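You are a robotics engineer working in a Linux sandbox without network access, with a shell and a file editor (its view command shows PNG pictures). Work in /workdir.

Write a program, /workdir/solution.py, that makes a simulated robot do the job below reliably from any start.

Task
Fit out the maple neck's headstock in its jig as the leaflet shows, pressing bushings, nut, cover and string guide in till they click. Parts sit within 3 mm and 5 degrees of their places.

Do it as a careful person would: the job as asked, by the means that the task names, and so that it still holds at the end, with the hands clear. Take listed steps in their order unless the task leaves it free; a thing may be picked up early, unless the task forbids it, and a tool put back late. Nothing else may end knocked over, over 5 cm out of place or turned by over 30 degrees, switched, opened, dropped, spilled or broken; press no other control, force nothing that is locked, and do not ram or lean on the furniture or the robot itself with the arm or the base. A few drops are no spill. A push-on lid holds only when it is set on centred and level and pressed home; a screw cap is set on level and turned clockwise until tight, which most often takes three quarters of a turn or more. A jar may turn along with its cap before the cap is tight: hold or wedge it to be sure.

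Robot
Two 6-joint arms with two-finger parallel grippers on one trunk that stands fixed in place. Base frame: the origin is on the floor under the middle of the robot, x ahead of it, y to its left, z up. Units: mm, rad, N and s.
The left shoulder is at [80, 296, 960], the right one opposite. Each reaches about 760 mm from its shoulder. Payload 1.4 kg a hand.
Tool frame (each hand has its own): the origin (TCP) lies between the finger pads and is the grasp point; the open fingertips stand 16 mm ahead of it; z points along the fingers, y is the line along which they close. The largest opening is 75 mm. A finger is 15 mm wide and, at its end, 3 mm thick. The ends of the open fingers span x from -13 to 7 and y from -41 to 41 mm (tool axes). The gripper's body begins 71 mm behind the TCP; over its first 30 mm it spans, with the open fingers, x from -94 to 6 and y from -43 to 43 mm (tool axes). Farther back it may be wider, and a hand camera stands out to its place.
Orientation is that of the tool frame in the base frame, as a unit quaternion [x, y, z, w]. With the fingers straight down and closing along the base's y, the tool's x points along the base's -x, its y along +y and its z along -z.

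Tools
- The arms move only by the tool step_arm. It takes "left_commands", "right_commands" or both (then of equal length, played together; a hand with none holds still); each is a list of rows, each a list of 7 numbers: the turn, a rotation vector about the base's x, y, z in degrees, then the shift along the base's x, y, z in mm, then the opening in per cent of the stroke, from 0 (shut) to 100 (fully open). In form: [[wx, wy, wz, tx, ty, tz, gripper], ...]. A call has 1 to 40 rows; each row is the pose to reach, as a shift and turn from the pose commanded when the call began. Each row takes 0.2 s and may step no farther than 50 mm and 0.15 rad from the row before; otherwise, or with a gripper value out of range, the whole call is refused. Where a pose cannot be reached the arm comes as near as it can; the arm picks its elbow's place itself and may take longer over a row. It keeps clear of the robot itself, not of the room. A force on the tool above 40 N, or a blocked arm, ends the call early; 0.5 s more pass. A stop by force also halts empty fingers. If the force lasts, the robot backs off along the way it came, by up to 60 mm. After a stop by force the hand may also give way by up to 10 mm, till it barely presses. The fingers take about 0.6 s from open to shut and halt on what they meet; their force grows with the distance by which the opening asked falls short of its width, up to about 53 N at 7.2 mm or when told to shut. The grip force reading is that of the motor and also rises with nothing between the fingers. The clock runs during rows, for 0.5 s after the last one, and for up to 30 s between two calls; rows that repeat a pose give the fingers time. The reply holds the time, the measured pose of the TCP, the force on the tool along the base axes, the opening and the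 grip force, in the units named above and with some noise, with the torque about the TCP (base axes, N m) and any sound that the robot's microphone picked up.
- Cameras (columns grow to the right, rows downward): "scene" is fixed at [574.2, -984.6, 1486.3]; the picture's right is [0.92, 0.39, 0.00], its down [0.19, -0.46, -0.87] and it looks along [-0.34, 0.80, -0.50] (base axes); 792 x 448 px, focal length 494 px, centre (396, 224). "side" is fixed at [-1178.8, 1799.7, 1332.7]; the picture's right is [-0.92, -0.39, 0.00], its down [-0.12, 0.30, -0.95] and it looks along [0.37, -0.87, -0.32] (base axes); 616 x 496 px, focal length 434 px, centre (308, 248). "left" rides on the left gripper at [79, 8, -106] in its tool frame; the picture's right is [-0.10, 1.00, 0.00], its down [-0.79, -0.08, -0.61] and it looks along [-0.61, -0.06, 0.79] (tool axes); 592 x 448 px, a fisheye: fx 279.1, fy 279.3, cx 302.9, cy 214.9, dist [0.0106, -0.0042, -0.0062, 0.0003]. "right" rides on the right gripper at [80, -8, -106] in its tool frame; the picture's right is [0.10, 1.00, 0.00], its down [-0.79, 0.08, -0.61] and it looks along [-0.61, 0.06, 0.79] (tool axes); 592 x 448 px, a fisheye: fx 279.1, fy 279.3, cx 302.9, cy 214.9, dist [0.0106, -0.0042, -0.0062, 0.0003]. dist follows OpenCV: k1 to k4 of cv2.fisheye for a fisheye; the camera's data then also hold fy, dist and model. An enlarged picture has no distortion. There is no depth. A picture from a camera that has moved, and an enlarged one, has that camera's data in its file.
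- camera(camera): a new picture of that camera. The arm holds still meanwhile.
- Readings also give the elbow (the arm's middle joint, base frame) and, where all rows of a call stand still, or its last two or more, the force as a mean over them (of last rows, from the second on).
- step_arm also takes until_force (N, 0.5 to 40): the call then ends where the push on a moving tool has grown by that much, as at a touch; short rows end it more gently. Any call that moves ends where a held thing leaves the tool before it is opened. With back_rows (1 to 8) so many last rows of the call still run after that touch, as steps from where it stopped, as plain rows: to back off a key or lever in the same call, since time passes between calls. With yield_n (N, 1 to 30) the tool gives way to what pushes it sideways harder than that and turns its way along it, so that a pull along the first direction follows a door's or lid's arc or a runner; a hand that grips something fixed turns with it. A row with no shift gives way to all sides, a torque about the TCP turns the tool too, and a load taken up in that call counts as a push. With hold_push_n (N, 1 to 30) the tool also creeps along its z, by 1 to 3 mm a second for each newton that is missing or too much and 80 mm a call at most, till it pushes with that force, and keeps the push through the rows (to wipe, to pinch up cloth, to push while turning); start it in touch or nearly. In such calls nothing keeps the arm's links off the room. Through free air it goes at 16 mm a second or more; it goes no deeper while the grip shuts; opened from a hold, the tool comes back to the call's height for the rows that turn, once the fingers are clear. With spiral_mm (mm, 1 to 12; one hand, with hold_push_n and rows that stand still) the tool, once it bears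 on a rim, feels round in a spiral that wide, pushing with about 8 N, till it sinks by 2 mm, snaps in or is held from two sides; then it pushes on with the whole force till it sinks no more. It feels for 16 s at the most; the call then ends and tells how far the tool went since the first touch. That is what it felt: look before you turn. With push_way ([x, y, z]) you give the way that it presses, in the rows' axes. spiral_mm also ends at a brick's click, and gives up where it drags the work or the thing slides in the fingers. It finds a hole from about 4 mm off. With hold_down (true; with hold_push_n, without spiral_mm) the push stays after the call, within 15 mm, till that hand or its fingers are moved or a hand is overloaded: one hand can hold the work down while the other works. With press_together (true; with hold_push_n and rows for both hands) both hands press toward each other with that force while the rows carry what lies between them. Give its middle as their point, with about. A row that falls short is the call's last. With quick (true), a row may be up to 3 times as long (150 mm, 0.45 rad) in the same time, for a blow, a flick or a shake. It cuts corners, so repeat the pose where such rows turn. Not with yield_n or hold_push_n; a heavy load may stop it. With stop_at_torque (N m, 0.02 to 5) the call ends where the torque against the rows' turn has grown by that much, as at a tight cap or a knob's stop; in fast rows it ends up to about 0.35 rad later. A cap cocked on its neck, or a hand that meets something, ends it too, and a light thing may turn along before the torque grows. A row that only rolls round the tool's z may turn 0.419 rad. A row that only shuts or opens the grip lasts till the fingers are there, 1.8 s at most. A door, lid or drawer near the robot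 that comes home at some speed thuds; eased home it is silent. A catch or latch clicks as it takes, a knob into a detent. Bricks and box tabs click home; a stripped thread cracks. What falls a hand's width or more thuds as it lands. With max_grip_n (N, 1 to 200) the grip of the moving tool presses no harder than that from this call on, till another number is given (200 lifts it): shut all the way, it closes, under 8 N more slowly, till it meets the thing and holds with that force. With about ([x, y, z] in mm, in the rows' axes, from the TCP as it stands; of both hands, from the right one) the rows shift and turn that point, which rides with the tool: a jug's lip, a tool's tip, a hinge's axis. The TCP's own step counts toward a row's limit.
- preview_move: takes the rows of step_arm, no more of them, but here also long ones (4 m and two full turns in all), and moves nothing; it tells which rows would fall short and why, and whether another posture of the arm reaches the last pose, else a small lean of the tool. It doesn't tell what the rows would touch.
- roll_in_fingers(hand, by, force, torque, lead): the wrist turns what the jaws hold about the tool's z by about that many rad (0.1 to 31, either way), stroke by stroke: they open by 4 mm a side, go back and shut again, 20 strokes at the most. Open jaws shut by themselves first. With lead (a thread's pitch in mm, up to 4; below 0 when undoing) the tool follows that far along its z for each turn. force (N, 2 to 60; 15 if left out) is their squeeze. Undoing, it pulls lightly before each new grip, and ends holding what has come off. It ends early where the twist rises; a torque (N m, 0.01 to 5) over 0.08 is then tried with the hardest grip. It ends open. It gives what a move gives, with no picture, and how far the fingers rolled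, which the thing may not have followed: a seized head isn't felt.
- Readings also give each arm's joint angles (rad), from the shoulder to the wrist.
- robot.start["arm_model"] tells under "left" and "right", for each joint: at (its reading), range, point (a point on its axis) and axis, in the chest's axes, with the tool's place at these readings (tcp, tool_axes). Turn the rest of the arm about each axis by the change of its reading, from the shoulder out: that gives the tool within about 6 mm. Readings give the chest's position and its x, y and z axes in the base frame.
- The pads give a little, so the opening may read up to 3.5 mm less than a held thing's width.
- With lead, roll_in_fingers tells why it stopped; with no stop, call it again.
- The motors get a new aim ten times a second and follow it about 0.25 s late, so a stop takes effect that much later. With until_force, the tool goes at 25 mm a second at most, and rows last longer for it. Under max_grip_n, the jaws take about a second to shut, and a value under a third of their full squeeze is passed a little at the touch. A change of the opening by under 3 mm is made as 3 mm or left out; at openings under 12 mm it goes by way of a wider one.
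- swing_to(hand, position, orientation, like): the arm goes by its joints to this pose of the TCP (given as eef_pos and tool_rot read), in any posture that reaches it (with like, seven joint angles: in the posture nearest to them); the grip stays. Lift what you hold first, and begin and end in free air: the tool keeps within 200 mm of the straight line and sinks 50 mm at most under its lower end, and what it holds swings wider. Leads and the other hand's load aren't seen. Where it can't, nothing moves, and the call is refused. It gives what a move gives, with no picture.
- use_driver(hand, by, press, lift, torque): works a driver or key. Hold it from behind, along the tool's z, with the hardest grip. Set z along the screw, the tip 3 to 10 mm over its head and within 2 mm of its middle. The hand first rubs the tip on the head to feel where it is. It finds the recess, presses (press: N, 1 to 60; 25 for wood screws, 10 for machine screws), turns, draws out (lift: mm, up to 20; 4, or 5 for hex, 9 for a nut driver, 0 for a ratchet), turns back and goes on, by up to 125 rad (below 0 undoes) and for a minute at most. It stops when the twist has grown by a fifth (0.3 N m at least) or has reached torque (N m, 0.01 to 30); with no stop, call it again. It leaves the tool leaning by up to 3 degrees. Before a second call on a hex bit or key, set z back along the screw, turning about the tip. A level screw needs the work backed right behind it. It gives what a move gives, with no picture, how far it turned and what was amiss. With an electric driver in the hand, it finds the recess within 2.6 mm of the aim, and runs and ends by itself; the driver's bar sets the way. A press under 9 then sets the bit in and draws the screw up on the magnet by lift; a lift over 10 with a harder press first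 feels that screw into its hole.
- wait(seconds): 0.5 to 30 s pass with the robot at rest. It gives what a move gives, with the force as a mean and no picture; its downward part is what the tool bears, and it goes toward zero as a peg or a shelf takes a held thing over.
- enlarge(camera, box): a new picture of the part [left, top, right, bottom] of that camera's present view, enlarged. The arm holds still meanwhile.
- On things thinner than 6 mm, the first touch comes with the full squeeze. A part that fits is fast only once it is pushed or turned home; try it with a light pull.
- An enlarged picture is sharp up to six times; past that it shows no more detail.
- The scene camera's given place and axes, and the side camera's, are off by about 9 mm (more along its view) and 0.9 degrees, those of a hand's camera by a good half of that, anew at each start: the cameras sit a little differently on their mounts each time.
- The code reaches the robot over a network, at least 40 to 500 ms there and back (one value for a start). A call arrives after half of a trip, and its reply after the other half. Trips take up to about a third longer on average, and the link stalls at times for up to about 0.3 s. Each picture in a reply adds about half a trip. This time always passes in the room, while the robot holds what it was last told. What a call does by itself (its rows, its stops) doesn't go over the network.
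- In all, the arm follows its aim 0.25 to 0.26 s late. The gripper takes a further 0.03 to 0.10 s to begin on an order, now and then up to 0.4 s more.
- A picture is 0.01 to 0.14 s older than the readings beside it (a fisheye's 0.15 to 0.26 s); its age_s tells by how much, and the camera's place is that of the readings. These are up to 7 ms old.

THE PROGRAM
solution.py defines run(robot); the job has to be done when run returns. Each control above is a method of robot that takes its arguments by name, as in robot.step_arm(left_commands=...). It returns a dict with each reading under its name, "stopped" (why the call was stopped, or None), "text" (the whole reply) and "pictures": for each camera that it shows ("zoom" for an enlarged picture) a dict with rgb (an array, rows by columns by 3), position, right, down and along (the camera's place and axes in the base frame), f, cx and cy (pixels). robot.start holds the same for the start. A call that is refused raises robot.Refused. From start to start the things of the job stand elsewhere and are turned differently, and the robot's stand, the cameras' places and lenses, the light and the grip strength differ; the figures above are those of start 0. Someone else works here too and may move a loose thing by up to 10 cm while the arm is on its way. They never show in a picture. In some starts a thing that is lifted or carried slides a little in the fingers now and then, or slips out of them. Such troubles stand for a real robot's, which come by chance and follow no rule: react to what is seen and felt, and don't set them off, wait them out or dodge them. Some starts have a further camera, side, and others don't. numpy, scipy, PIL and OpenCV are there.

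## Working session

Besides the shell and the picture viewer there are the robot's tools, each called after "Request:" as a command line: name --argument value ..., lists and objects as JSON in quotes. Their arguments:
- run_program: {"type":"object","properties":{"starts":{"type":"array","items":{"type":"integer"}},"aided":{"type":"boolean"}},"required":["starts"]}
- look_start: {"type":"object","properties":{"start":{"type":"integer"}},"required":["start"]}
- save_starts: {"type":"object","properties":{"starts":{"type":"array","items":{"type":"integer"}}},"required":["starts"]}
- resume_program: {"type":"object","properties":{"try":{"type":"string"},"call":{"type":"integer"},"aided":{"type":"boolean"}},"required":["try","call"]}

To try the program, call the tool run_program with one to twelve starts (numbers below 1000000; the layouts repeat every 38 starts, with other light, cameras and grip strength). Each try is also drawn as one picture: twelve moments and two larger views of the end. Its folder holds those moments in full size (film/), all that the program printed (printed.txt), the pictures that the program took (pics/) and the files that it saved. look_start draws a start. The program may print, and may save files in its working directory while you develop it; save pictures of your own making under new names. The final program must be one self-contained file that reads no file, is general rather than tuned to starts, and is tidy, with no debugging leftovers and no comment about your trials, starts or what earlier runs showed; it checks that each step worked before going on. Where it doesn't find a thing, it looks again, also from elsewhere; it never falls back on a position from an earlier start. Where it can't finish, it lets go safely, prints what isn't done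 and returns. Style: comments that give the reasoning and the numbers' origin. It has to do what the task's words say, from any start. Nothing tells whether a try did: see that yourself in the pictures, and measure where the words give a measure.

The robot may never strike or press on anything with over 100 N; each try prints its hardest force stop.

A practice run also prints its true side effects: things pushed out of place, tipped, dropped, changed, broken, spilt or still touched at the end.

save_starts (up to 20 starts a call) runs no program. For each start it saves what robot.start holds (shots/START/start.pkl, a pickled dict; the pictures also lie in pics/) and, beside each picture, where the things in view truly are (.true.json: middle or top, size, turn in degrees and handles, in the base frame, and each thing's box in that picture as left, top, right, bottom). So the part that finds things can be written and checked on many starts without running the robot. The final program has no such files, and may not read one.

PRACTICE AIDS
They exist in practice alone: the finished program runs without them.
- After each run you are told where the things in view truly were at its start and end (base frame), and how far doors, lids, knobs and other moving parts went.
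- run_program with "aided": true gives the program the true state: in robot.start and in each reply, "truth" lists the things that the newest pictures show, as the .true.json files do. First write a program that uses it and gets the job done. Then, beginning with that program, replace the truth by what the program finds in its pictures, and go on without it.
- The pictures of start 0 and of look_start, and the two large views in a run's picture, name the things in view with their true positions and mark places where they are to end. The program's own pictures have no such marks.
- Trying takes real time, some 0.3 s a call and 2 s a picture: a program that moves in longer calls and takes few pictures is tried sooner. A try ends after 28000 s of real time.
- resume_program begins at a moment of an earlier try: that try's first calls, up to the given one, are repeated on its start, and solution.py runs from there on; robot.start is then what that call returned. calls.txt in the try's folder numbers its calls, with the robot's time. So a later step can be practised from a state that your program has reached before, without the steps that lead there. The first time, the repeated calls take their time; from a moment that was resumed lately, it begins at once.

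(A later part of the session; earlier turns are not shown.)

```bash
cd /workdir/dev; ls -la . src; cat mk.sh; cat log.py; cat src/a_geom.py src/b_shapes.py
```

```text
.:
total 568080
drwxr-xr-x 4 agent agent      4096 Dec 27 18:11 .
drwxr-xr-x 8 agent agent      4096 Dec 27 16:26 ..
-rw-r--r-- 1 agent agent      1080 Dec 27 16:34 a1.py
-rw-r--r-- 1 agent agent       287 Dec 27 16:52 align.pkl
-rw-r--r-- 1 agent agent      2163 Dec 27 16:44 arm1.py
-rw-r--r-- 1 agent agent      1857 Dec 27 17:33 arm2.py
-rw-r--r-- 1 agent agent      1996 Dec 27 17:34 arm3.py
-rw-r--r-- 1 agent agent      3654 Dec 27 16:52 base.py
-rw-r--r-- 1 agent agent       825 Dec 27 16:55 e1.py
-rw-r--r-- 1 agent agent      2019 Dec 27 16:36 e2.py
-rw-r--r-- 1 agent agent      2210 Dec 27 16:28 kin.py
-rw-r--r-- 1 agent agent      5369 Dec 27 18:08 lib.py
-rw-r--r-- 1 agent agent      2593 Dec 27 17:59 log.py
-rw-r--r-- 1 agent agent      1718 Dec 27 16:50 m2.py
-rw-r--r-- 1 agent agent      1253 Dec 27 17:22 m3.py
-rw-r--r-- 1 agent agent      4072 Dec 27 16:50 meas.py
-rwxr-xr-x 1 agent agent       184 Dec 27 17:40 mk.sh
-rw-r--r-- 1 agent agent       762 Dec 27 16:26 mont.py
-rw-r--r-- 1 agent agent      2087 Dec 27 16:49 ortho.py
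-rw-r--r-- 1 agent agent      2746 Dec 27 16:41 sfm.py
-rw-r--r-- 1 agent agent 196789688 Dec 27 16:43 sfm1.pkl
-rw-r--r-- 1 agent agent 192569089 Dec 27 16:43 sfm2.pkl
-rw-r--r-- 1 agent agent      3125 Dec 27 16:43 sfm2.py
-rw-r--r-- 1 agent agent 192201292 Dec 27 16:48 sfm3.pkl
-rw-r--r-- 1 agent agent      4221 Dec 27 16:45 sfm3.py
drwxr-xr-x 2 agent agent      4096 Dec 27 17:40 src
drwxr-xr-x 2 agent agent      4096 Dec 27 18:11 src_old1
-rw-r--r-- 1 agent agent       881 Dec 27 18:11 t.py
-rw-r--r-- 1 agent agent       121 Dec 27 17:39 t2.py
-rw-r--r-- 1 agent agent      1391 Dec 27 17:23 t3.py
-rw-r--r-- 1 agent agent       651 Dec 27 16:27 tab.py
-rw-r--r-- 1 agent agent      3574 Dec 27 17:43 x1.py
-rw-r--r-- 1 agent agent      2002 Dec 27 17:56 x2.py
-rw-r--r-- 1 agent agent       790 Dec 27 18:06 x3.py
-rw-r--r-- 1 agent agent      3943 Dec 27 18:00 x4.py

src:
total 56
drwxr-xr-x 2 agent agent  4096 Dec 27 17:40 .
drwxr-xr-x 4 agent agent  4096 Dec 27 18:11 ..
-rw-r--r-- 1 agent agent  2210 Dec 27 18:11 a_geom.py
-rw-r--r-- 1 agent agent  7341 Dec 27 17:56 b_shapes.py
-rw-r--r-- 1 agent agent 10374 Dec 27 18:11 c_vision.py
-rw-r--r-- 1 agent agent 18416 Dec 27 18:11 d_arm.py
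-rw-r--r-- 1 agent agent  2612 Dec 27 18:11 e_world.py
#!/bin/sh
# dev build: sources + optional experiment + logging
cd /workdir; cat dev/src/*.py $@ dev/log.py > solution.py; python3 -c "import ast;ast.parse(open('solution.py').read())"

# ======================= development only
import pickle as _pk, time as _time
_LOG={'calls':[],'views':[],'notes':[]}
class _Rec:
    def __init__(s,r): s._r=r;s.start=r.start;s.Refused=r.Refused;s.n=0
    def __getattr__(s,name):
        def f(**kw):
            s.n+=1;_LOG['n']=s.n
            try: r=getattr(s._r,name)(**kw)
            except Exception as e:
                _LOG['calls'].append((name,kw,{'error':str(e)}));raise
            _LOG['calls'].append((name,kw,{k:(v if k!='pictures' else {c:{a:b for a,b in p.items() if a!='rgb'} for c,p in v.items()}) for k,v in r.items()}))
            if name=='step_arm' and _LOG.get('talk',1):
                t=[l for l in r['text'].split('\n') if not l.startswith(('time_s','left_','right_','chest ','left joints','right joints','left joint','right joint'))]
                if t: print('   #%d'%s.n,' | '.join(t)[:400])
            return r
        return f
_look=Arm.look
def _look2(self,*a,**k):
    v=_look(self,*a,**k);v.n=_LOG['n']
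    _LOG['views'].append(dict(n=v.n,side=self.side,T=v.T,tool=v.tool,width=v.width,state=v.state,lens={a:b for a,b in v.lens.items() if a!='rgb'}))
    return v
Arm.look=_look2
_Fit=Fit.__init__
def _Fit2(self,shape,views,T,*a,**k):
    _Fit(self,shape,views,T,*a,**k)
    name=[n for n,s in globals().items() if s is shape]
    _LOG['notes'].append(dict(kind='fit',shape=name[0] if name else '?',views=[getattr(v,'n',0) for v in views],T0=T,T=self.T,support=self.support,count=self.count,a=a,k=k))
Fit.__init__=_Fit2
np.set_printoptions(precision=2,suppress=True,linewidth=200)
def s6(T): s=six_of(T);return np.r_[s[:3],np.degrees(s[3:])]
class _P(_pk.Pickler):
    def persistent_id(s,o):
        if isinstance(o,_Rec): return 'robot'
        if isinstance(o,(type,Shape)) or type(o).__name__ in ('function','Kind'):
            for n,g in globals().items():
                if g is o: return n
def checkpoint(obj,name):
    with open('ck_%s.pkl'%name,'wb') as f: _P(f).dump(obj)
    print('== checkpoint',name,'call',_LOG['n'])
def restore(robot,path):
    class U(_pk.Unpickler):
        def persistent_load(s,n): return robot if n=='robot' else globals()[n]
    return U(open(path,'rb')).load()
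_run=run
def run(robot):
    t0=_time.time();rec=_Rec(robot)
    try: _run(rec)
    finally:
        _LOG['start']={k:(v if k!='pictures' else {c:{a:b for a,b in p.items() if a!='rgb'} for c,p in v.items()}) for k,v in robot.start.items()}
        _pk.dump(_LOG,open('log.pkl','wb'));print('calls',rec.n,'pics',len(_LOG['views']),'real %.0f s cpu %.0f s'%(_time.time()-t0,_time.process_time()))
"""Fit out a guitar neck's headstock in its jig."""
import functools
import itertools

import cv2
import numpy as np
from scipy.spatial import ConvexHull
from scipy.spatial.transform import Rotation


class Failure(Exception):
    """A step did not work."""


# --------------------------------------------------------------------------- poses (4 x 4)

def pose(place=(0, 0, 0), turn=(0, 0, 0)):
    T = np.eye(4)
    T[:3, :3] = cv2.Rodrigues(np.array(turn, float))[0]
    T[:3, 3] = place
    return T


def shift(x=0.0, y=0.0, z=0.0):
    return pose((x, y, z))


def spin(x=0.0, y=0.0, z=0.0):
    """A turn about the origin, from a rotation vector in degrees."""
    return pose(turn=np.radians([x, y, z]))


def raised(T, height):
    return shift(z=height) @ T


def nudge(six):
    return pose(six[:3], six[3:6])


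def six_of(T):
    return np.r_[T[:3, 3], Rotation.from_matrix(T[:3, :3]).as_rotvec()]


def inv(T):
    U = np.eye(4)
    U[:3, :3] = T[:3, :3].T
    U[:3, 3] = -T[:3, 3] @ T[:3, :3]
    return U


def carry(T, points):
    return np.asarray(points, float) @ T[:3, :3].T + T[:3, 3]


def gap(A, B):
    """The shift and the turn, both in base axes, that lead from pose(s) A to pose(s) B."""
    turn = Rotation.from_matrix(B[..., :3, :3] @ np.swapaxes(A[..., :3, :3], -1, -2))
    return np.concatenate([B[..., :3, 3] - A[..., :3, 3], turn.as_rotvec()], -1)


def between(A, B, step=20.0, turn=0.1):
    """Evenly spaced poses on the straight way from A (left out) to B."""
    way = gap(A, B)
    count = int(max(norm(way[:3]) / step, norm(way[3:]) / turn)) + 1
    poses = []
    for part in np.arange(1, count + 1) / count:
        T = pose(turn=part * way[3:]) @ A
        T[:3, 3] = A[:3, 3] + part * way[:3]
        poses.append(T)
    return poses


def norm(v):
    return np.linalg.norm(v, axis=-1)


def unit(v):
    return v / np.maximum(norm(v), 1e-9)[..., None]


def yaw_of(T):
    return np.degrees(np.arctan2(T[1, 0], T[0, 0]))


def lean_of(T):
    """The angle between the pose's z axis and the vertical, in degrees."""
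    return np.degrees(np.arccos(np.clip(T[2, 2], -1, 1)))


def wrap(degrees, period=360):
    return (degrees + period / 2) % period - period / 2


# --------------------------------------------------------------------------- shapes
# A tone says how the inside of an edge differs from its outside: (lighter, yellower).
GOLD, WHITE, STEEL, BLACK = (-0.2, 1.0), (0.6, -0.8), (0.0, -1.0), (-0.8, -0.6)
LIGHTER, DARKER, ANY = (1.0, 0.0), (-1.0, 0.0), (0.0, 0.0)


def trace(corners, step, closed=True):
    """Points about `step` apart along a polygon, with the direction of travel at each."""
    corners = np.array(corners, float)
    if closed:
        corners = np.vstack([corners, corners[:1]])
    legs = np.diff(corners, axis=0)
    ends = np.cumsum(norm(legs))
    count = max(2, int(ends[-1] / step))
    at = (np.arange(count) + 0.5) * ends[-1] / count
    leg = np.searchsorted(ends, at)
    way = unit(legs[leg])
    return corners[leg + 1] - way * (ends[leg] - at)[:, None], way


def mark(corners, tone, step=1.0, closed=True):
    """An edge drawn on a level face, running anticlockwise as seen from above."""
    return *trace(corners, step, closed), tone


def ring(x, y, z, radius, count=32):
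    angle = np.arange(count) * 2 * np.pi / count
    return np.c_[x + radius * np.cos(angle), y + radius * np.sin(angle), np.full(count, z)]


def oblong(x, y, z, size_x, size_y):
    return [(x + i * size_x / 2, y + j * size_y / 2, z) for i, j in ((-1, -1), (1, -1), (1, 1), (-1, 1))]


def lathe(*profile):
    """Points of a body of revolution about z, from (radius, height) pairs."""
    return np.vstack([ring(0, 0, z, radius) for radius, z in profile])


def block(low, high, radius=0.0):
    """Points of a box whose edges are rounded with this radius."""
    corners = np.array(list(itertools.product(*zip(np.add(low, radius), np.subtract(high, radius)))))
    ball = unit(np.array([v for v in itertools.product((-2, -1, 0, 1, 2), repeat=3) if 2 in np.abs(v)], float))
    return (corners[:, None] + radius * ball).reshape(-1, 3)


class Solid:
    """A convex body."""

    def __init__(self, points, tone=ANY):
        hull = ConvexHull(points)
        self.points = hull.points[hull.vertices]
        self.planes = np.unique(hull.equations.round(3), axis=0)
        self.tone = tone

    def outline(self, eye, step):
        """Its silhouette from `eye`, running anticlockwise as seen from there."""
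        ahead = unit(self.points.mean(0) - eye)
        right = unit(np.cross(ahead, (0.3, 0.5, 0.81)))
        rays = self.points - eye
        flat = np.c_[rays @ right, rays @ np.cross(right, ahead)] / (rays @ ahead)[:, None]
        return trace(self.points[cv2.convexHull(1000 * flat.astype('f4'), returnPoints=False).ravel()], step)

    def crossed(self, eye, points):
        """How far along each ray from `eye` (1 is at its point) the body begins; inf on a miss."""
        height = self.planes[:, :3] @ eye + self.planes[:, 3]
        rate = (points - eye) @ self.planes[:, :3].T
        at = -height / np.where(np.abs(rate) < 1e-9, 1e-9, rate)
        enter, leave = np.where(rate < 0, at, 0).max(1), np.where(rate >= 0, at, np.inf).min(1)
        return np.where(enter < leave, enter, np.inf)


class Shape:
    """Convex solids, of which the silhouette shows (a point every `step` mm), and marks."""

    def __init__(self, solids=(), marks=(), step=1.0):
        self.solids, self.marks, self.step = list(solids), list(marks), step
        self.points = np.vstack([solid.points for solid in self.solids] + [edge[0] for edge in self.marks])

    def edges(self, eye):
        """Points, directions and tones of the edges seen from `eye` (in the shape's own frame)."""
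        found = list(self.marks)
        for solid in self.solids:
            points, way = solid.outline(eye, self.step)
            keep = np.ones(len(points), bool)
            for other in self.solids:
                if other is not solid:
                    # An edge in front of a solid of its own colour shows as little as a hidden one.
                    keep &= other.crossed(eye, points) > (1e9 if other.tone == solid.tone else 1)
            found.append((points[keep], way[keep], solid.tone))
        return (np.vstack([f[0] for f in found]), np.vstack([f[1] for f in found]),
                np.vstack([np.tile(f[2], (len(f[0]), 1)) for f in found]))


def colour_all(tone, *bodies):
    return [Solid(points, tone) for points in bodies]


# All sizes below were measured from enlarged pictures, in mm. Heights count from the bench's top,
# which the calibration holds at BENCH.
BENCH = 740.0

# Neck: the origin lies on its underside, below the middle pair of holes; y points to the heel.
HEADSTOCK, FRETBOARD, NUT_END, HEEL = 14.0, 26.0, 118.0, 578.0
HOLES = [(x, y) for x in (-21, 21) for y in (-38, 0, 38)]
GUIDE_HOLE, COVER_SLOT, NUT_SLOT = (0, 19, HEADSTOCK), (0, 76, HEADSTOCK), (0, 114.7, 20.5)
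FRETS = NUT_END + 648 * (1 - 2 ** (-np.arange(20) / 12))
DOTS = [(x, FRETS[n - 1:n + 1].mean()) for n in (3, 5, 7, 9, 12, 15, 17, 19) for x in ((-11, 11) if n == 12 else (0,))]
RIM = [(12, -68), (28, -63), (34, -52), (36, 58)]
NECK = Shape(
    [Solid([(side * half, y, z) for side in (-1, 1) for half, y in ((21.5, NUT_END), (29, HEEL))
            for z in (20.5, FRETBOARD)], BLACK)],
    [mark(ring(x, y, HEADSTOCK, 5.1), DARKER) for x, y in HOLES]
    + [mark(ring(*GUIDE_HOLE, 2.25), DARKER), mark(oblong(*COVER_SLOT, 8.8, 16.7), DARKER),
       mark([(x, y, HEADSTOCK) for x, y in [(-x, y) for x, y in RIM[::-1]] + RIM], ANY, 3.0, closed=False)]
    + [mark(ring(x, y, FRETBOARD + 0.3, 2.93), LIGHTER, 0.7) for x, y in DOTS], step=5.0)

# Jig: the origin lies on the bench, below the middle of the plate; y points to the cradle.
PLATE, POCKET, NECK_SEAT = 21.0, 16.0, 29.0
JIG = Shape(marks=[mark(oblong(x, y, PLATE, 22.9, 18.9), ANY, 1.5) for x, y in HOLES]
            + [mark(oblong(0, 0, PLATE, 80, 120), WHITE, 2.0)])

# Loose parts: the origin is the middle of the underside.
HEAD = Shape(colour_all(GOLD, block((-10.8, -8.8, 0), (10.8, 8.8, 13), 1.5), lathe((2.9, 12), (2.9, 39.2), (2.1, 40)),
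                        carry(shift(z=9) @ spin(y=90), lathe((2.4, 10), (2.4, 26))))
             + [Solid(block((23, -9, 6), (37, 9, 12), 2.9), WHITE)], step=0.8)
BUSHING = Shape(colour_all(GOLD, lathe((7.1, 6.4), (7.1, 10.2), (6.6, 10.7)), lathe((4.4, 0), (4.75, 0.4), (4.75, 6.9))),
                [mark(ring(0, 0, 10.7, 3.7), ANY, 0.5)], step=0.4)
NUT = Shape([Solid(block((-21.5, -3, 0), (21.5, 3, 10.8), 0.7), WHITE)], step=0.6)
COVER = Shape(colour_all(BLACK, block((-12, -15, 7.3), (12, 15, 11), 0.8), block((-4, -8, 0), (4, 8, 7.8), 0.4)), step=0.6)
GUIDE = Shape(colour_all(ANY, lathe((6, 13.5), (6, 17.5), (4.5, 19)), lathe((3.5, 8), (3.5, 14)), lathe((2, 0), (2, 8.5))),
              [mark(ring(0, 0, 19, 4.5), ANY, 0.4)], step=0.4)

# Gripper, in the tool's frame. A finger's sections: z, from and to in x, from and to beyond the opening.
FINGER = [(14.3, -7.4, 5.85, 0, 2.8), (-12.4, -28.2, 5.7, 0.45, 7.6), (-46.7, -51.1, 5.9, 2.5, 21.6), (-72, -80, 6, 2.5, 33)]
PALM = Shape([Solid(block((-94, -48, -130), (8, 48, -58)))])


@functools.lru_cache(64)
def fingers(opening):
    sections = [[[(x, side * (opening / 2 + y), z) for x in (x0, x1) for y in (y0, y1)] for z, x0, x1, y0, y1 in FINGER]
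                for side in (-1, 1)]
    return Shape([Solid(a + b, DARKER) for finger in sections for a, b in zip(finger, finger[1:])], step=0.7)
```

```bash
cd /workdir/dev; cat src/c_vision.py
```

```text
# --------------------------------------------------------------------------- seeing

def to_pixels(lens, points):
    """Pixel places of points given in the camera's frame; (0, 0) is the first pixel's middle."""
    x, y, z = np.moveaxis(points, -1, 0)
    if 'dist' in lens:
        radius = np.hypot(x, y) + 1e-9
        angle = np.arctan2(radius, z)
        gain = angle * np.polyval(np.r_[lens['dist'][::-1], 1], angle ** 2) / radius
    else:
        gain = 1 / np.maximum(z, 1e-3)
    return np.stack([lens['cx'] + lens['f'] * gain * x, lens['cy'] + lens.get('fy', lens['f']) * gain * y], -1) - 0.5


def sample(image, pixels):
    return cv2.remap(image, pixels.astype('f4'), None, cv2.INTER_LINEAR)


def tones(rgb):
    """Lightness and yellowness as logarithms, which keep their contrast in a shadow."""
    return np.stack([np.log(rgb.mean(-1) + 40) * 1.4,
                     np.log((rgb[..., :2].mean(-1) + 12) / (rgb[..., 2] + 12)) * 1.2], -1)


class View:
    """A picture, the pose of the camera that took it, and the mask of its usable pixels."""

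    def __init__(self, picture, T):
        self.lens, self.T = picture, T
        self.rgb = cv2.GaussianBlur(picture['rgb'].astype('f4'), (0, 0), 0.7)
        self.clear = np.zeros(self.rgb.shape[:2], 'u1')
        self.clear[4:-4, 4:-4] = 1

    def project(self, points):
        return to_pixels(self.lens, carry(inv(self.T), points))

    def cover(self, shape, T, margin=1.0):
        """Rule out the pixels that a shape hides, and `margin` mm round them."""
        for solid in shape.solids:
            points = carry(T, solid.outline(carry(inv(T), self.T[:3, 3]), 3.0)[0])
            scale = self.lens['f'] / norm(points.mean(0) - self.T[:3, 3])
            outline = cv2.convexHull(np.clip(self.project(points), -9000, 9000).round().astype('i4'))
            cv2.fillConvexPoly(self.clear, outline, 0)
            cv2.polylines(self.clear, [outline], True, 0, int(2 * margin * scale) + 1)

    def edges(self, shape, T, floor=-np.inf):
        """The shape's edges that should show here: points, tones, pixels, outward normals."""
        points, way, tone = shape.edges(carry(inv(T), self.T[:3, 3]))
        world = carry(T, points)
        pixels = self.project(world)
        along = unit(self.project(carry(T, points + 0.01 * way)) - pixels)
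        keep = (sample(self.clear, np.clip(pixels, -9, 9000)[None])[0] > 0) & (world[:, 2] > floor)
        return points[keep], tone[keep], pixels[keep], along[keep][:, ::-1] * (-1, 1)


def find_edges(view, pixels, normals, tone, reach):
    """For each pixel, how far along its normal the nearest good edge lies, and how strong it is."""
    stride = np.maximum(reach / 12, 0.5)[:, None]
    offsets = np.arange(-16, 17) * stride
    line = pixels[:, None] + offsets[..., None] * normals[:, None]
    along = normals[:, None, ::-1] * (-1, 1) * np.maximum(stride, 0.8)[..., None]
    rgb = np.mean([sample(view.rgb, line + k * along) for k in range(-2, 3)], 0, float)
    # A logarithm would pull a blurred edge toward its dark side, so its tangent is used here.
    mean = rgb.mean(1, keepdims=True)
    profile = (tones(mean + 0.01 * (rgb - mean)) - tones(mean)) * 100
    drop = (profile[:, :-4] + profile[:, 1:-3] - profile[:, 3:-1] - profile[:, 4:]) / 2
    plain = norm(drop)
    known = np.any(tone, axis=1)[:, None]
    strength = np.where(known, 0.75 * np.maximum((drop * tone[:, None]).sum(-1), 0) + 0.25 * plain, plain)
    strength *= sample(view.clear, line[:, 2:-2]) > 0
    left, middle, right = strength[:, :-2], strength[:, 1:-1], strength[:, 2:]
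    peak = offsets[:, 3:-3] + 0.5 * stride * (left - right) / np.minimum(left + right - 2 * middle, -1e-6)
    merit = np.sqrt(middle) * (middle >= np.maximum(left, right)) * np.exp(-(peak / reach[:, None]) ** 2)
    pick = np.arange(len(pixels)), merit.argmax(1)
    return peak[pick], middle[pick] * (merit[pick] > 0)


class Fit:
    """A shape's pose from its edges in the views, starting at T, which is known to within `spread`.

    T: the pose found. info: what the pictures alone tell of it (inverse covariance of a nudge in
    the shape's frame). support: the share of the expected edges that are there. count: their number.
    """

    def __init__(self, shape, views, T, spread, reach=2.0, floor=-np.inf, frame=None):
        # `spread` holds in `frame`, if one is given. The 7th unknown: edges that all lie a little outside.
        local = np.eye(4) if frame is None else inv(frame) @ T
        about = np.eye(7)
        about[:3, :3] = about[3:6, 3:6] = local[:3, :3]
        about[:3, 3:6] = np.cross(local[:3, 3], local[:3, :3].T).T
        prior = about.T @ np.diag(np.r_[spread, 0.1] ** -2.0) @ about
        self.T, self.info, self.support, self.count = T, np.zeros((6, 6)), 0.0, 0
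        for radius in np.geomspace(reach, 0.5, 5).tolist() + [0.5]:
            rows = [self.measure(shape, view, radius, floor) for view in views]
            slope, miss, strength = (np.concatenate(column) for column in zip(*rows))
            if len(miss) < 8:
                return
            drift = np.r_[six_of(inv(T) @ self.T), 0]
            step = np.zeros(7)
            for _ in range(6):
                rest = miss - slope @ step
                # Edges are good to about 0.06 mm, but neighbours err alike: 40 count in full at most.
                weight = (strength / (strength + 0.08)) ** 2 / (1 + (3 * rest / radius) ** 2) ** 2
                weight *= min(1, 40 / len(miss)) / (0.06 * radius / 0.5) ** 2
                info = slope.T @ (slope * weight[:, None])
                step = np.linalg.solve(info + prior, slope.T @ (weight * miss) - prior @ drift)
            self.T = self.T @ nudge(step)
        self.info = info[:6, :6] - np.outer(info[6, :6], info[6, :6]) / (info[6, 6] + prior[6, 6])
        self.support = np.mean((np.abs(miss - slope @ step) < 0.25) & (strength > 0.05))
        self.count = len(miss)

    def measure(self, shape, view, radius, floor):
        points, tone, pixels, normals = view.edges(shape, self.T, floor)
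        if not len(points):
            return np.zeros((0, 7)), np.zeros(0), np.zeros(0)
        moved = view.project(carry(self.T, points[:, None] + 0.01 * np.eye(3))) - pixels[:, None]
        pull = (moved * normals[:, None]).sum(-1) / 0.01  # pixels along the normal for each mm
        scale = norm(pull)
        offset, strength = find_edges(view, pixels, normals, tone, np.maximum(radius * scale, 2.0))
        slope = np.c_[pull, np.cross(points, pull), scale] / scale[:, None]
        return slope, offset / scale, strength


def search(shape, view, poses, reach, grain=1.0, floor=-np.inf):
    """Slide the shape level, up to `reach` mm from each of the poses (which share one place).

    Gives the best pose and the share of the shape's edges that it explains. The picture is
    resampled on a level plane, `grain` mm a pixel, where sliding is a correlation.
    """
    eye = view.T[:3, 3]
    drawn = []
    for T in poses:
        points, way, tone = shape.edges(carry(inv(T), eye))
        middle = np.array(view.clear.shape[::-1]) / 2
        keep = (np.abs(view.project(carry(T, points)) - middle) < 1.2 * middle).all(1)
        keep &= carry(T, points)[:, 2] > floor
        if keep.sum() < 8:
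            return poses[0], 0.0
        drawn.append((carry(T, points[keep]), carry(T, (points + 0.01 * way)[keep]), tone[keep]))
    level = np.median(drawn[0][0][:, 2])

    def flatten(points):
        return (eye + (points - eye) * (level - eye[2]) / (points[:, 2:] - eye[2]))[:, :2] / grain

    every = flatten(np.vstack([d[0] for d in drawn]))
    low, pad = np.floor(every.min(0)).astype(int), int(reach / grain)
    size = np.ceil(every.max(0)).astype(int) - low + 1
    x, y = np.meshgrid(*(np.arange(a - pad, a + n + pad) * grain for a, n in zip(low, size)), indexing='ij')
    pixels = np.clip(view.project(np.dstack([x, y, np.full(x.shape, level)])), -9, 9000)
    blur = 0.4 * grain * view.lens['f'] / norm(drawn[0][0].mean(0) - eye)
    image = cv2.GaussianBlur(tones(sample(cv2.GaussianBlur(view.rgb, (0, 0), blur), pixels)), (0, 0), 1.0)
    clear = cv2.erode(sample(view.clear, pixels), np.ones((5, 5), 'u1')).astype('f4')
    gx, gy = np.gradient(image, axis=(0, 1))
    # Every clear edge counts alike, so that a faint outline that fits beats a bright one that doesn't.
    gain = clear / np.sqrt((gx ** 2 + gy ** 2).sum(-1) + 0.04 ** 2)
    gx, gy = gx * gain[..., None], gy * gain[..., None]
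    fields = [*np.moveaxis(np.dstack([gx, gy]), -1, 0), (gx ** 2 - gy ** 2).sum(-1), (2 * gx * gy).sum(-1), clear]
    best, found = -1.0, poses[0]
    for T, (points, ahead, tone) in zip(poses, drawn):
        place = flatten(points)
        tx, ty = unit(flatten(ahead) - place).T
        plain = ~np.any(tone, axis=1)
        weights = [*(-ty * tone.T), *(tx * tone.T), plain * (ty ** 2 - tx ** 2), plain * -2 * tx * ty, tx * 0 + 1]
        sums = []
        for field, weight in zip(fields, weights):
            stamp = np.zeros(size, 'f4')
            np.add.at(stamp, tuple((place.round().astype(int) - low).T), weight)
            sums.append(cv2.matchTemplate(field.astype('f4'), stamp, cv2.TM_CCORR) if weight.any() else 0)
        score = sum(sums[:-1]) / np.maximum(sums[-1], min(0.7 * len(place), 200))
        if score.max() > best:
            i, j = np.unravel_index(score.argmax(), score.shape)
            best, found = score.max(), shift((i - pad) * grain, (j - pad) * grain) @ T
    return found, best



def spots(view, centre, reach, tone, size):
    """Places within `reach` of `centre`, at its height, where a patch under `size` mm has this tone."""
    x, y = np.meshgrid(*(np.arange(c - reach, c + reach) for c in centre[:2]), indexing='ij')
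    places = np.dstack([x, y, np.full(x.shape, centre[2])])
    pixels = np.clip(view.project(places), -9, 9000)
    image = (tones(sample(view.rgb, pixels)) @ tone).astype('f4')
    clear = cv2.erode(sample(view.clear, pixels), np.ones((5, 5), 'u1')) > 0
    image[~clear] = np.median(image[clear]) if clear.any() else 0
    disc = cv2.getStructuringElement(cv2.MORPH_ELLIPSE, (size, size))
    image = cv2.GaussianBlur(cv2.morphologyEx(image, cv2.MORPH_TOPHAT, disc), (0, 0), size / 7)
    peaks = (image >= cv2.dilate(image, disc)) & (image > 0.12) & clear
    return places[peaks][np.argsort(-image[peaks])]
```

```bash
cd /workdir/dev; cat src/d_arm.py
```

```text
# --------------------------------------------------------------------------- calibration

class Sighting:
    def __init__(self, names, miss, root):
        self.names, self.miss, self.root, self.slopes = names, miss, root, None

    def rest(self):
        """What the sighting still misses by, in standard deviations."""
        return self.root @ self.miss()


class Calibration:
    """Least squares over everything the hand cameras have seen of the neck, the jig and the fingers.

    The arms read some mm and degrees off, differently at each start. The unknowns are named
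    blocks of numbers: each arm's errors and the poses of the things that serve as landmarks.
    """

    def __init__(self):
        self.value, self.prior, self.sightings = {}, {}, []

    def add(self, name, mean, spread):
        self.value[name] = np.array(mean, float)
        self.prior[name] = np.array(mean, float), np.array(spread, float)

    def slopes(self, names, miss):
        base, columns = miss(), []
        for name in names:
            value = self.value[name]
            for k in range(len(value)):
                value[k] += 1e-4
                columns.append((miss() - base) / 1e-4)
                value[k] -= 1e-4
        return np.array(columns).T

    def observe(self, names, miss, covariance):
        """`miss()` should be zero, within `covariance`, once the blocks `names` are right."""
        self.sightings.append(Sighting(names, miss, np.linalg.inv(np.linalg.cholesky(covariance))))
        for sighting in self.sightings[-8:]:  # older ones' slopes have settled
            sighting.slopes = self.slopes(sighting.names, sighting.rest)
        ends = dict(zip(self.value, np.cumsum([len(v) for v in self.value.values()])))
        index = {name: np.arange(end - len(self.value[name]), end) for name, end in ends.items()}
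        mean, spread = (np.concatenate(column) for column in zip(*self.prior.values()))
        for round_ in range(4):
            normal = np.diag(spread ** -2)
            pull = (mean - np.concatenate(list(self.value.values()))) / spread ** 2
            for sighting in self.sightings:
                where, rest = np.concatenate([index[name] for name in sighting.names]), sighting.rest()
                # A sighting that stays far off (a bad fit) loses its say.
                weight = 1 if round_ == 0 and sighting is self.sightings[-1] else 1 / (1 + (rest @ rest / 25) ** 2)
                normal[np.ix_(where, where)] += weight * sighting.slopes.T @ sighting.slopes
                pull[where] -= weight * sighting.slopes.T @ rest
            step = np.linalg.solve(normal, pull)
            for name in self.value:
                self.value[name] += step[index[name]]
        return norm(self.sightings[-1].rest())


# --------------------------------------------------------------------------- the arms

def hand_at(place, tilt=0.0, yaw=0.0, lean=0.0):
    """A tool pose: fingers down and closing along y, tilted outward, leaning sideways, then turned."""
    return shift(*place) @ spin(z=yaw) @ spin(x=lean) @ spin(y=180 - tilt)


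class Stopped(Failure):
    """The robot cut a move short."""


class Arm:
    """One arm with its camera. Poses given to it and read from it are true ones, as calibrated."""

    JOINTS = [0, 1, 3, 4, 5, 6]  # the third of the seven listed joints is a dummy
    # Measured by moving each joint to and fro: a joint stops this far (rad) short of its aim,
    FRICTION = np.array([5, 18, 6, 8, 10, 8]) / 1000
    DROOP = np.array([0, 3, 0, 0, 0, 0]) / 1000  # and the shoulder rests this much beyond it.
    STIFFNESS = np.array([80, 80, 80, 10, 10, 10])  # N m / rad, from pressing on the bench

    def __init__(self, robot, side, calibration):
        self.robot, self.side, self.calibration = robot, side, calibration
        start, model = robot.start, robot.start['arm_model'][side]
        chest = shift(*start['chest position'])
        self.home = np.array(model['at'])[self.JOINTS]
        self.limits = np.array(model['range'])[self.JOINTS]
        self.pivots = carry(chest, model['point'])[self.JOINTS]
        self.axes = unit(np.array(model['axis'])[self.JOINTS])
        self.twists = np.zeros((6, 4, 4))  # each joint's motion as a matrix, for Rodrigues' formula
        self.twists[:, :3, :3] = np.cross(np.eye(3), self.axes[:, None])
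        self.twists[:, :3, 3] = np.cross(self.pivots, self.axes)
        self.tool_home = chest @ pose(model['tcp'], Rotation.from_matrix(np.transpose(model['tool_axes'])).as_rotvec())
        self.q = self.q_aim = self.home
        self.aim = None  # the pose last commanded, in the robot's own terms; None while unknown
        self.sense = np.zeros(6)  # which way each joint moved last
        self.opening = 75.0
        self.take(start)
        self.lens = start['pictures'][side]
        axes = Rotation.from_matrix(np.transpose([self.lens[k] for k in ('right', 'down', 'along')]))
        self.mount = inv(self.forward(self.q)[0]) @ pose(self.lens['position'], axes.as_rotvec())
        # The errors: joint zeros, sag for each 100 mm of lever, play, the base's pose, the camera's.
        calibration.add(side, np.r_[[0] * 6, 0, 2, -0.5, 4, 4, 0, -2.8, -0.8, -0.3, 0, -1, -1, [0] * 12] / 1000,
                        np.r_[[0.03] * 6, [0.002] * 6, [0.001] * 6, 4, 4, 10, 0.02, 0.02, 0.005, [5] * 3, [0.015] * 3])

    # ---- the robot's own model

    def forward(self, q):
        """The tool's pose at these joint angles (one set or many), and how it moves with each joint."""
        angle = (q - self.home)[..., None, None]
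        links = np.eye(4) + np.sin(angle) * self.twists + (1 - np.cos(angle)) * (self.twists @ self.twists)
        chain = np.stack(list(itertools.accumulate(np.moveaxis(links, -3, 0), np.matmul)), -3)
        T = chain[..., 5, :, :] @ self.tool_home
        axes = (chain[..., :3, :3] @ self.axes[..., None])[..., 0]
        pivots = (chain[..., :3, :3] @ self.pivots[..., None])[..., 0] + chain[..., :3, 3]
        return T, np.swapaxes(np.concatenate([np.cross(axes, T[..., None, :3, 3] - pivots), axes], -1), -1, -2)

    def inverse(self, T, q=None):
        """Joint angles that reach the pose(s), starting from `q`; NaN where there are none."""
        if q is None:
            out = T[..., :2, 3] - self.pivots[0, :2]
            bearing = np.arctan2(out[..., 1], out[..., 0])
            roll = wrap(bearing - np.arctan2(-T[..., 0, 1], T[..., 1, 1]), 2 * np.pi)
            q = np.stack(np.broadcast_arrays(bearing * self.axes[0, 2], 0.6, 1.4, 0.9, np.pi / 2, roll), -1)
        weight = np.repeat([1, 200], 3)
        for _ in range(25):
            now, jacobian = self.forward(q)
            miss, jacobian = gap(now, T) * weight, jacobian * weight[:, None]
            if np.all(norm(miss) < 0.01):
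                break
            across = np.swapaxes(jacobian, -1, -2)
            step = np.linalg.solve(across @ jacobian + 4 * np.eye(6), across @ miss[..., None])[..., 0]
            q = np.clip(q + step * np.minimum(1, 0.5 / (np.abs(step).max(-1, keepdims=True) + 1e-9)), *self.limits.T)
        return np.where(norm(miss)[..., None] < 0.05, q, np.nan)

    # ---- the calibrated model

    def slip(self, q, sense):
        """How far the true joint angles lie from the readings `q`."""
        zero, sag, play = self.calibration.value[self.side][:18].reshape(3, 6)
        T, jacobian = self.forward(q)
        middle = T[..., :3, :3] @ (-44, 0, -100)  # of the hand, whose weight bends the arm
        lever = jacobian[..., 4, :] * middle[..., :1] - jacobian[..., 3, :] * middle[..., 1:2] - jacobian[..., 2, :]
        return zero + sag * lever / 100 + play * sense

    def base(self):
        shoulder = shift(*self.pivots[0])
        return shoulder @ nudge(self.calibration.value[self.side][18:24]) @ inv(shoulder)

    def camera_mount(self):
        return self.mount @ nudge(self.calibration.value[self.side][24:])

    def state(self):
        """The joint readings, and toward which side the motors pull."""
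        return self.q, np.tanh((self.q_aim - self.q) / 0.003)

    def tool(self, state=None):
        q, sense = state or self.state()
        return self.base() @ self.forward(q + self.slip(q, sense))[0]

    def camera(self, state=None):
        return self.tool(state) @ self.camera_mount()

    def angles(self, T, q=None):
        """True joint angles for true pose(s); NaN if out of reach."""
        return self.inverse(inv(self.base()) @ T, q)

    def room(self, T):
        """How far (rad) the joints would stay from their stops at the pose(s); below 0 if out of reach."""
        q = np.nan_to_num(self.angles(T), nan=9.0)
        q = q - self.slip(q, 0)
        # The elbow needs more: stretched out, it loses its hold on the reach.
        return np.minimum((q - self.limits[:, 0] - (0, 0, 0.2, 0, 0, 0)).min(-1), (self.limits[:, 1] - q).min(-1))

    def rates(self, point):
        """How a point that rides with the tool moves (three rows) and turns (three more) with each joint."""
        T, jacobian = self.forward(self.q)
        return np.vstack([jacobian[:3] + np.cross(jacobian[3:].T, T[:3, :3] @ point).T, jacobian[3:]])

    # ---- moving

    def take(self, reply):
        self.reply = reply
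        read = pose(reply[self.side + '_eef_pos'], Rotation.from_quat(reply[self.side + '_tool_rot']).as_rotvec())
        coarse = np.array(reply[self.side + '_joint angles'])[self.JOINTS]
        fine = self.inverse(read, coarse)  # the pose is read finer than the angles are
        self.q = coarse if np.isnan(fine[0]) else fine
        self.width = reply[self.side + '_width']

    def swing(self, q):
        """Go to joint readings `q` by the robot's own planner. The commanded pose is known afterward."""
        T = self.forward(q)[0]
        self.take(self.robot.swing_to(hand=self.side, position=T[:3, 3].tolist(), like=np.insert(q, 2, 0).tolist(),
                                      orientation=Rotation.from_matrix(T[:3, :3]).as_quat().tolist()))
        self.aim, self.q_aim = T, q

    def aims(self, path):
        """The joint aims that make the arm run through true joint angles `path` in spite of its friction."""
        far = self.q + self.slip(*self.state())
        aims = []
        for q in path:
            back = (q - far) * self.sense < -0.0015
            self.sense = np.where(back | (self.sense == 0), np.sign(q - far), self.sense)
            far = np.where((q - far) * self.sense > 0, q, far)
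            aims.append(q - self.slip(q, self.sense) + self.FRICTION * self.sense - self.DROOP)
        return aims

    def line(self, start, goal, step):
        """True joint angles along the straight line from pose `start` to pose `goal`."""
        path = self.angles(np.array(between(start, goal, step, 0.1)))
        if np.isnan(path).any():
            raise Failure(f'the {self.side} arm cannot reach {goal[:3, 3].round()}')
        return list(path)

    def way_to(self, goal, height):
        """True joint angles that rise to `height`, cross over and come down to the goal."""
        here = self.tool()
        above = [raised(T, max(0, height - T[2, 3])) for T in (here, goal)]
        up, down = self.line(here, above[0], 15), self.line(above[1], goal, 15)
        across = np.linspace(up[-1], self.line(above[1], above[1], 15)[0], 60)
        way = gap(*(self.forward(q)[0] for q in (across[:-1], across[1:])))
        count = int(max(norm(way[:, :3]).sum() / 35, norm(way[:, 3:]).sum() / 0.12)) + 2
        across = np.linspace(across[0], across[-1], count)
        T, jacobian = self.forward(across)
        # Joints that move evenly let the hand sink midway. The shoulder makes up for it.
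        across[:, 1] += (np.linspace(T[0, 2, 3], T[-1, 2, 3], count) - T[:, 2, 3]) / jacobian[:, 2, 1]
        return [*up, *across, across[-1], *down]  # the corners come twice, as the arm would cut them

    def rows(self, aims):
        """Rows for step_arm that command these joint aims, and the poses they stand for."""
        poses = self.forward(np.array(aims))[0]
        way = gap(self.aim, poses)
        opening = np.full(len(way), np.clip(self.opening / 0.75, 0, 100))
        return np.c_[np.degrees(way[:, 3:]), way[:, :3], opening].tolist(), poses

    def run(self, aims, **options):
        return run_arms({self: aims}, **options)

    def move(self, goal, step=20.0):
        aims = self.aims(self.line(self.tool(), goal, step))
        return self.run(aims + aims[-1:])

    def travel(self, goal, height):
        aims = self.aims(self.way_to(goal, height))
        return self.run(aims + aims[-1:])

    def creep(self, turns):
        """Aims that turn some joints by a little, while the others rest against their friction."""
        go = np.abs(turns) > 0.001
        want = self.q + self.slip(*self.state()) + turns
        self.sense = np.where(go, np.sign(turns), self.sense)
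        moving = want - self.slip(self.q, self.sense) + self.FRICTION * self.sense - self.DROOP
        return np.where(go, moving, self.q + 0.5 * self.FRICTION * self.sense)

    def trim(self, goal, point, within, upright=1.0, drop=0.0):
        """The joint turns that bring `point` (tool frame) to its place at the goal; None if it is there.

        Only the wrist and the shoulder are used, as each joint that moves adds its own scatter.
        With `drop`, the place is that from which the shoulder alone lowers the point to the goal.
        """
        T, rates = self.tool(), self.rates(point)
        miss = np.r_[carry(goal, point) - carry(T, point) + drop * rates[:3, 1] / rates[2, 1], gap(T, goal)[5]]
        slant = rates[:2, 1] / rates[2, 1] if drop else 0
        if norm(miss[:2] - slant * miss[2]) < within and abs(miss[2]) < upright and abs(miss[3]) < 0.015:
            return None
        miss[3] *= abs(miss[3]) > 0.008
        use, tell = ([3, 4, 5], [0, 1, 3]) if abs(miss[2]) < upright else ([1, 3, 4, 5], [0, 1, 2, 3])
        rates = rates[[0, 1, 2, 5]]
        if len(use) == 3:
            miss[:2] -= slant * miss[2]
            rates[:2] -= np.outer(slant * np.ones(2), rates[2])
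        turns = np.zeros(6)
        turns[use] = np.linalg.solve(rates[np.ix_(tell, use)], miss[tell])
        return turns

    def settle(self, goal, point, within, upright=1.0, drop=0.0, tries=4):
        """Correct the pose until it is right: every move lands about 0.5 mm off, at random."""
        for _ in range(tries):
            turns = self.trim(goal, point, within, upright, drop)
            if turns is None:
                return
            self.run([self.creep(turns)] * 2)

    def bearing_down(self, point, force, drop=0.0):
        """Aims that lower `point` by `drop` with the shoulder, then press it straight down."""
        rates = self.rates(point)
        lowered = self.creep(np.eye(6)[1] * max(-drop / rates[2, 1], 0.0011))
        pressing = np.r_[self.q[0], lowered[1], self.q[2:]] - rates[2] * force / 1000 / self.STIFFNESS
        return [*np.linspace(self.q_aim, lowered, 2 + int(drop / 3))[1:], lowered,
                *np.linspace(lowered, pressing, 3 + int(force / 5))[1:], pressing, pressing]

    def ease(self):
        """Take the push off, without moving."""
        self.run(list(np.linspace(self.q_aim, self.q, 3)[1:]))

    def grip(self, opening, **options):
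        self.opening = opening
        return self.run([self.q_aim], **options)

    # ---- looking

    def look(self, points=None):
        """A picture: the camera's whole view, or the part that holds `points`, enlarged."""
        T = self.camera()
        if points is None:
            picture = self.robot.camera(camera=self.side)['pictures'][self.side]
        else:
            pixels = to_pixels(self.lens, carry(inv(T), points))
            size = self.lens['rgb'].shape[1::-1]
            half = np.clip(np.ptp(pixels, axis=0).max() / 2, 40, 170)
            middle = np.clip((pixels.min(0) + pixels.max(0)) / 2, half, np.array(size) - half)
            picture = self.robot.enlarge(camera=self.side, box=np.r_[middle - half, middle + half].tolist())
            picture = picture['pictures']['zoom']
        view = View(picture, T)
        view.arm, view.state, view.tool, view.width = self, self.state(), self.tool(), self.width
        return view

    def mount_miss(self, seen):
        return six_of(self.camera_mount() @ seen)

    def sight_fingers(self):
        """Learn where the camera sits from the fingertips, which must stand against a light ground."""
        shape = fingers(round(self.width, 1))
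        view = self.look(carry(self.tool(), [(0, side * (self.width / 2 + 12), 0) for side in (-1, 1)]))
        view.T = self.camera_mount()
        fit = Fit(shape, [view], np.eye(4), (3, 3, 3, 0.02, 0.02, 0.02), 3.0)
        if fit.support > 0.6:
            covariance = np.linalg.inv(fit.info + np.eye(6) * 1e-3) + np.diag([0.1] * 3 + [0.005] * 3) ** 2
            self.calibration.observe([self.side], functools.partial(self.mount_miss, inv(view.T) @ fit.T), covariance)
        return fit


def run_arms(plans, **options):
    """Command each arm's joint aims (lists of one length), one to a row. Gives the robot's last reply."""
    plans = {arm: np.array([arm.q_aim, *aims]) for arm, aims in plans.items()}
    ways = np.array([gap(*(arm.forward(q)[0] for q in (aims[:-1], aims[1:]))) for arm, aims in plans.items()])
    counts = np.maximum(norm(ways[..., :3]) / 45, norm(ways[..., 3:]) / 0.135).max(0).astype(int) + 1  # 50 mm, 0.15 rad
    plans = {arm: np.vstack([np.linspace(a, b, count + 1)[1:] for a, b, count in zip(aims, aims[1:], counts)])
             for arm, aims in plans.items()}
    for first in range(0, counts.sum(), 40):
        commands = {}
        for arm, aims in plans.items():
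            commands[arm.side + '_commands'], poses = arm.rows(aims[first:first + 40])
            arm.next_aim = poses[-1], aims[first:first + 40][-1]
        reply = arm.robot.step_arm(**commands, **options)
        for arm in plans:
            arm.take(reply)
            arm.aim, arm.q_aim = arm.next_aim
        if reply['stopped']:
            for arm in plans:
                arm.swing(arm.q)  # a stop leaves the commanded pose somewhere on the way
            raise Stopped(reply['stopped'])
    return reply


def hide_fingers(view, margin=1.5):
    view.cover(fingers(round(view.width, 1)), view.tool, margin)
    view.cover(PALM, view.tool)
    return view
```

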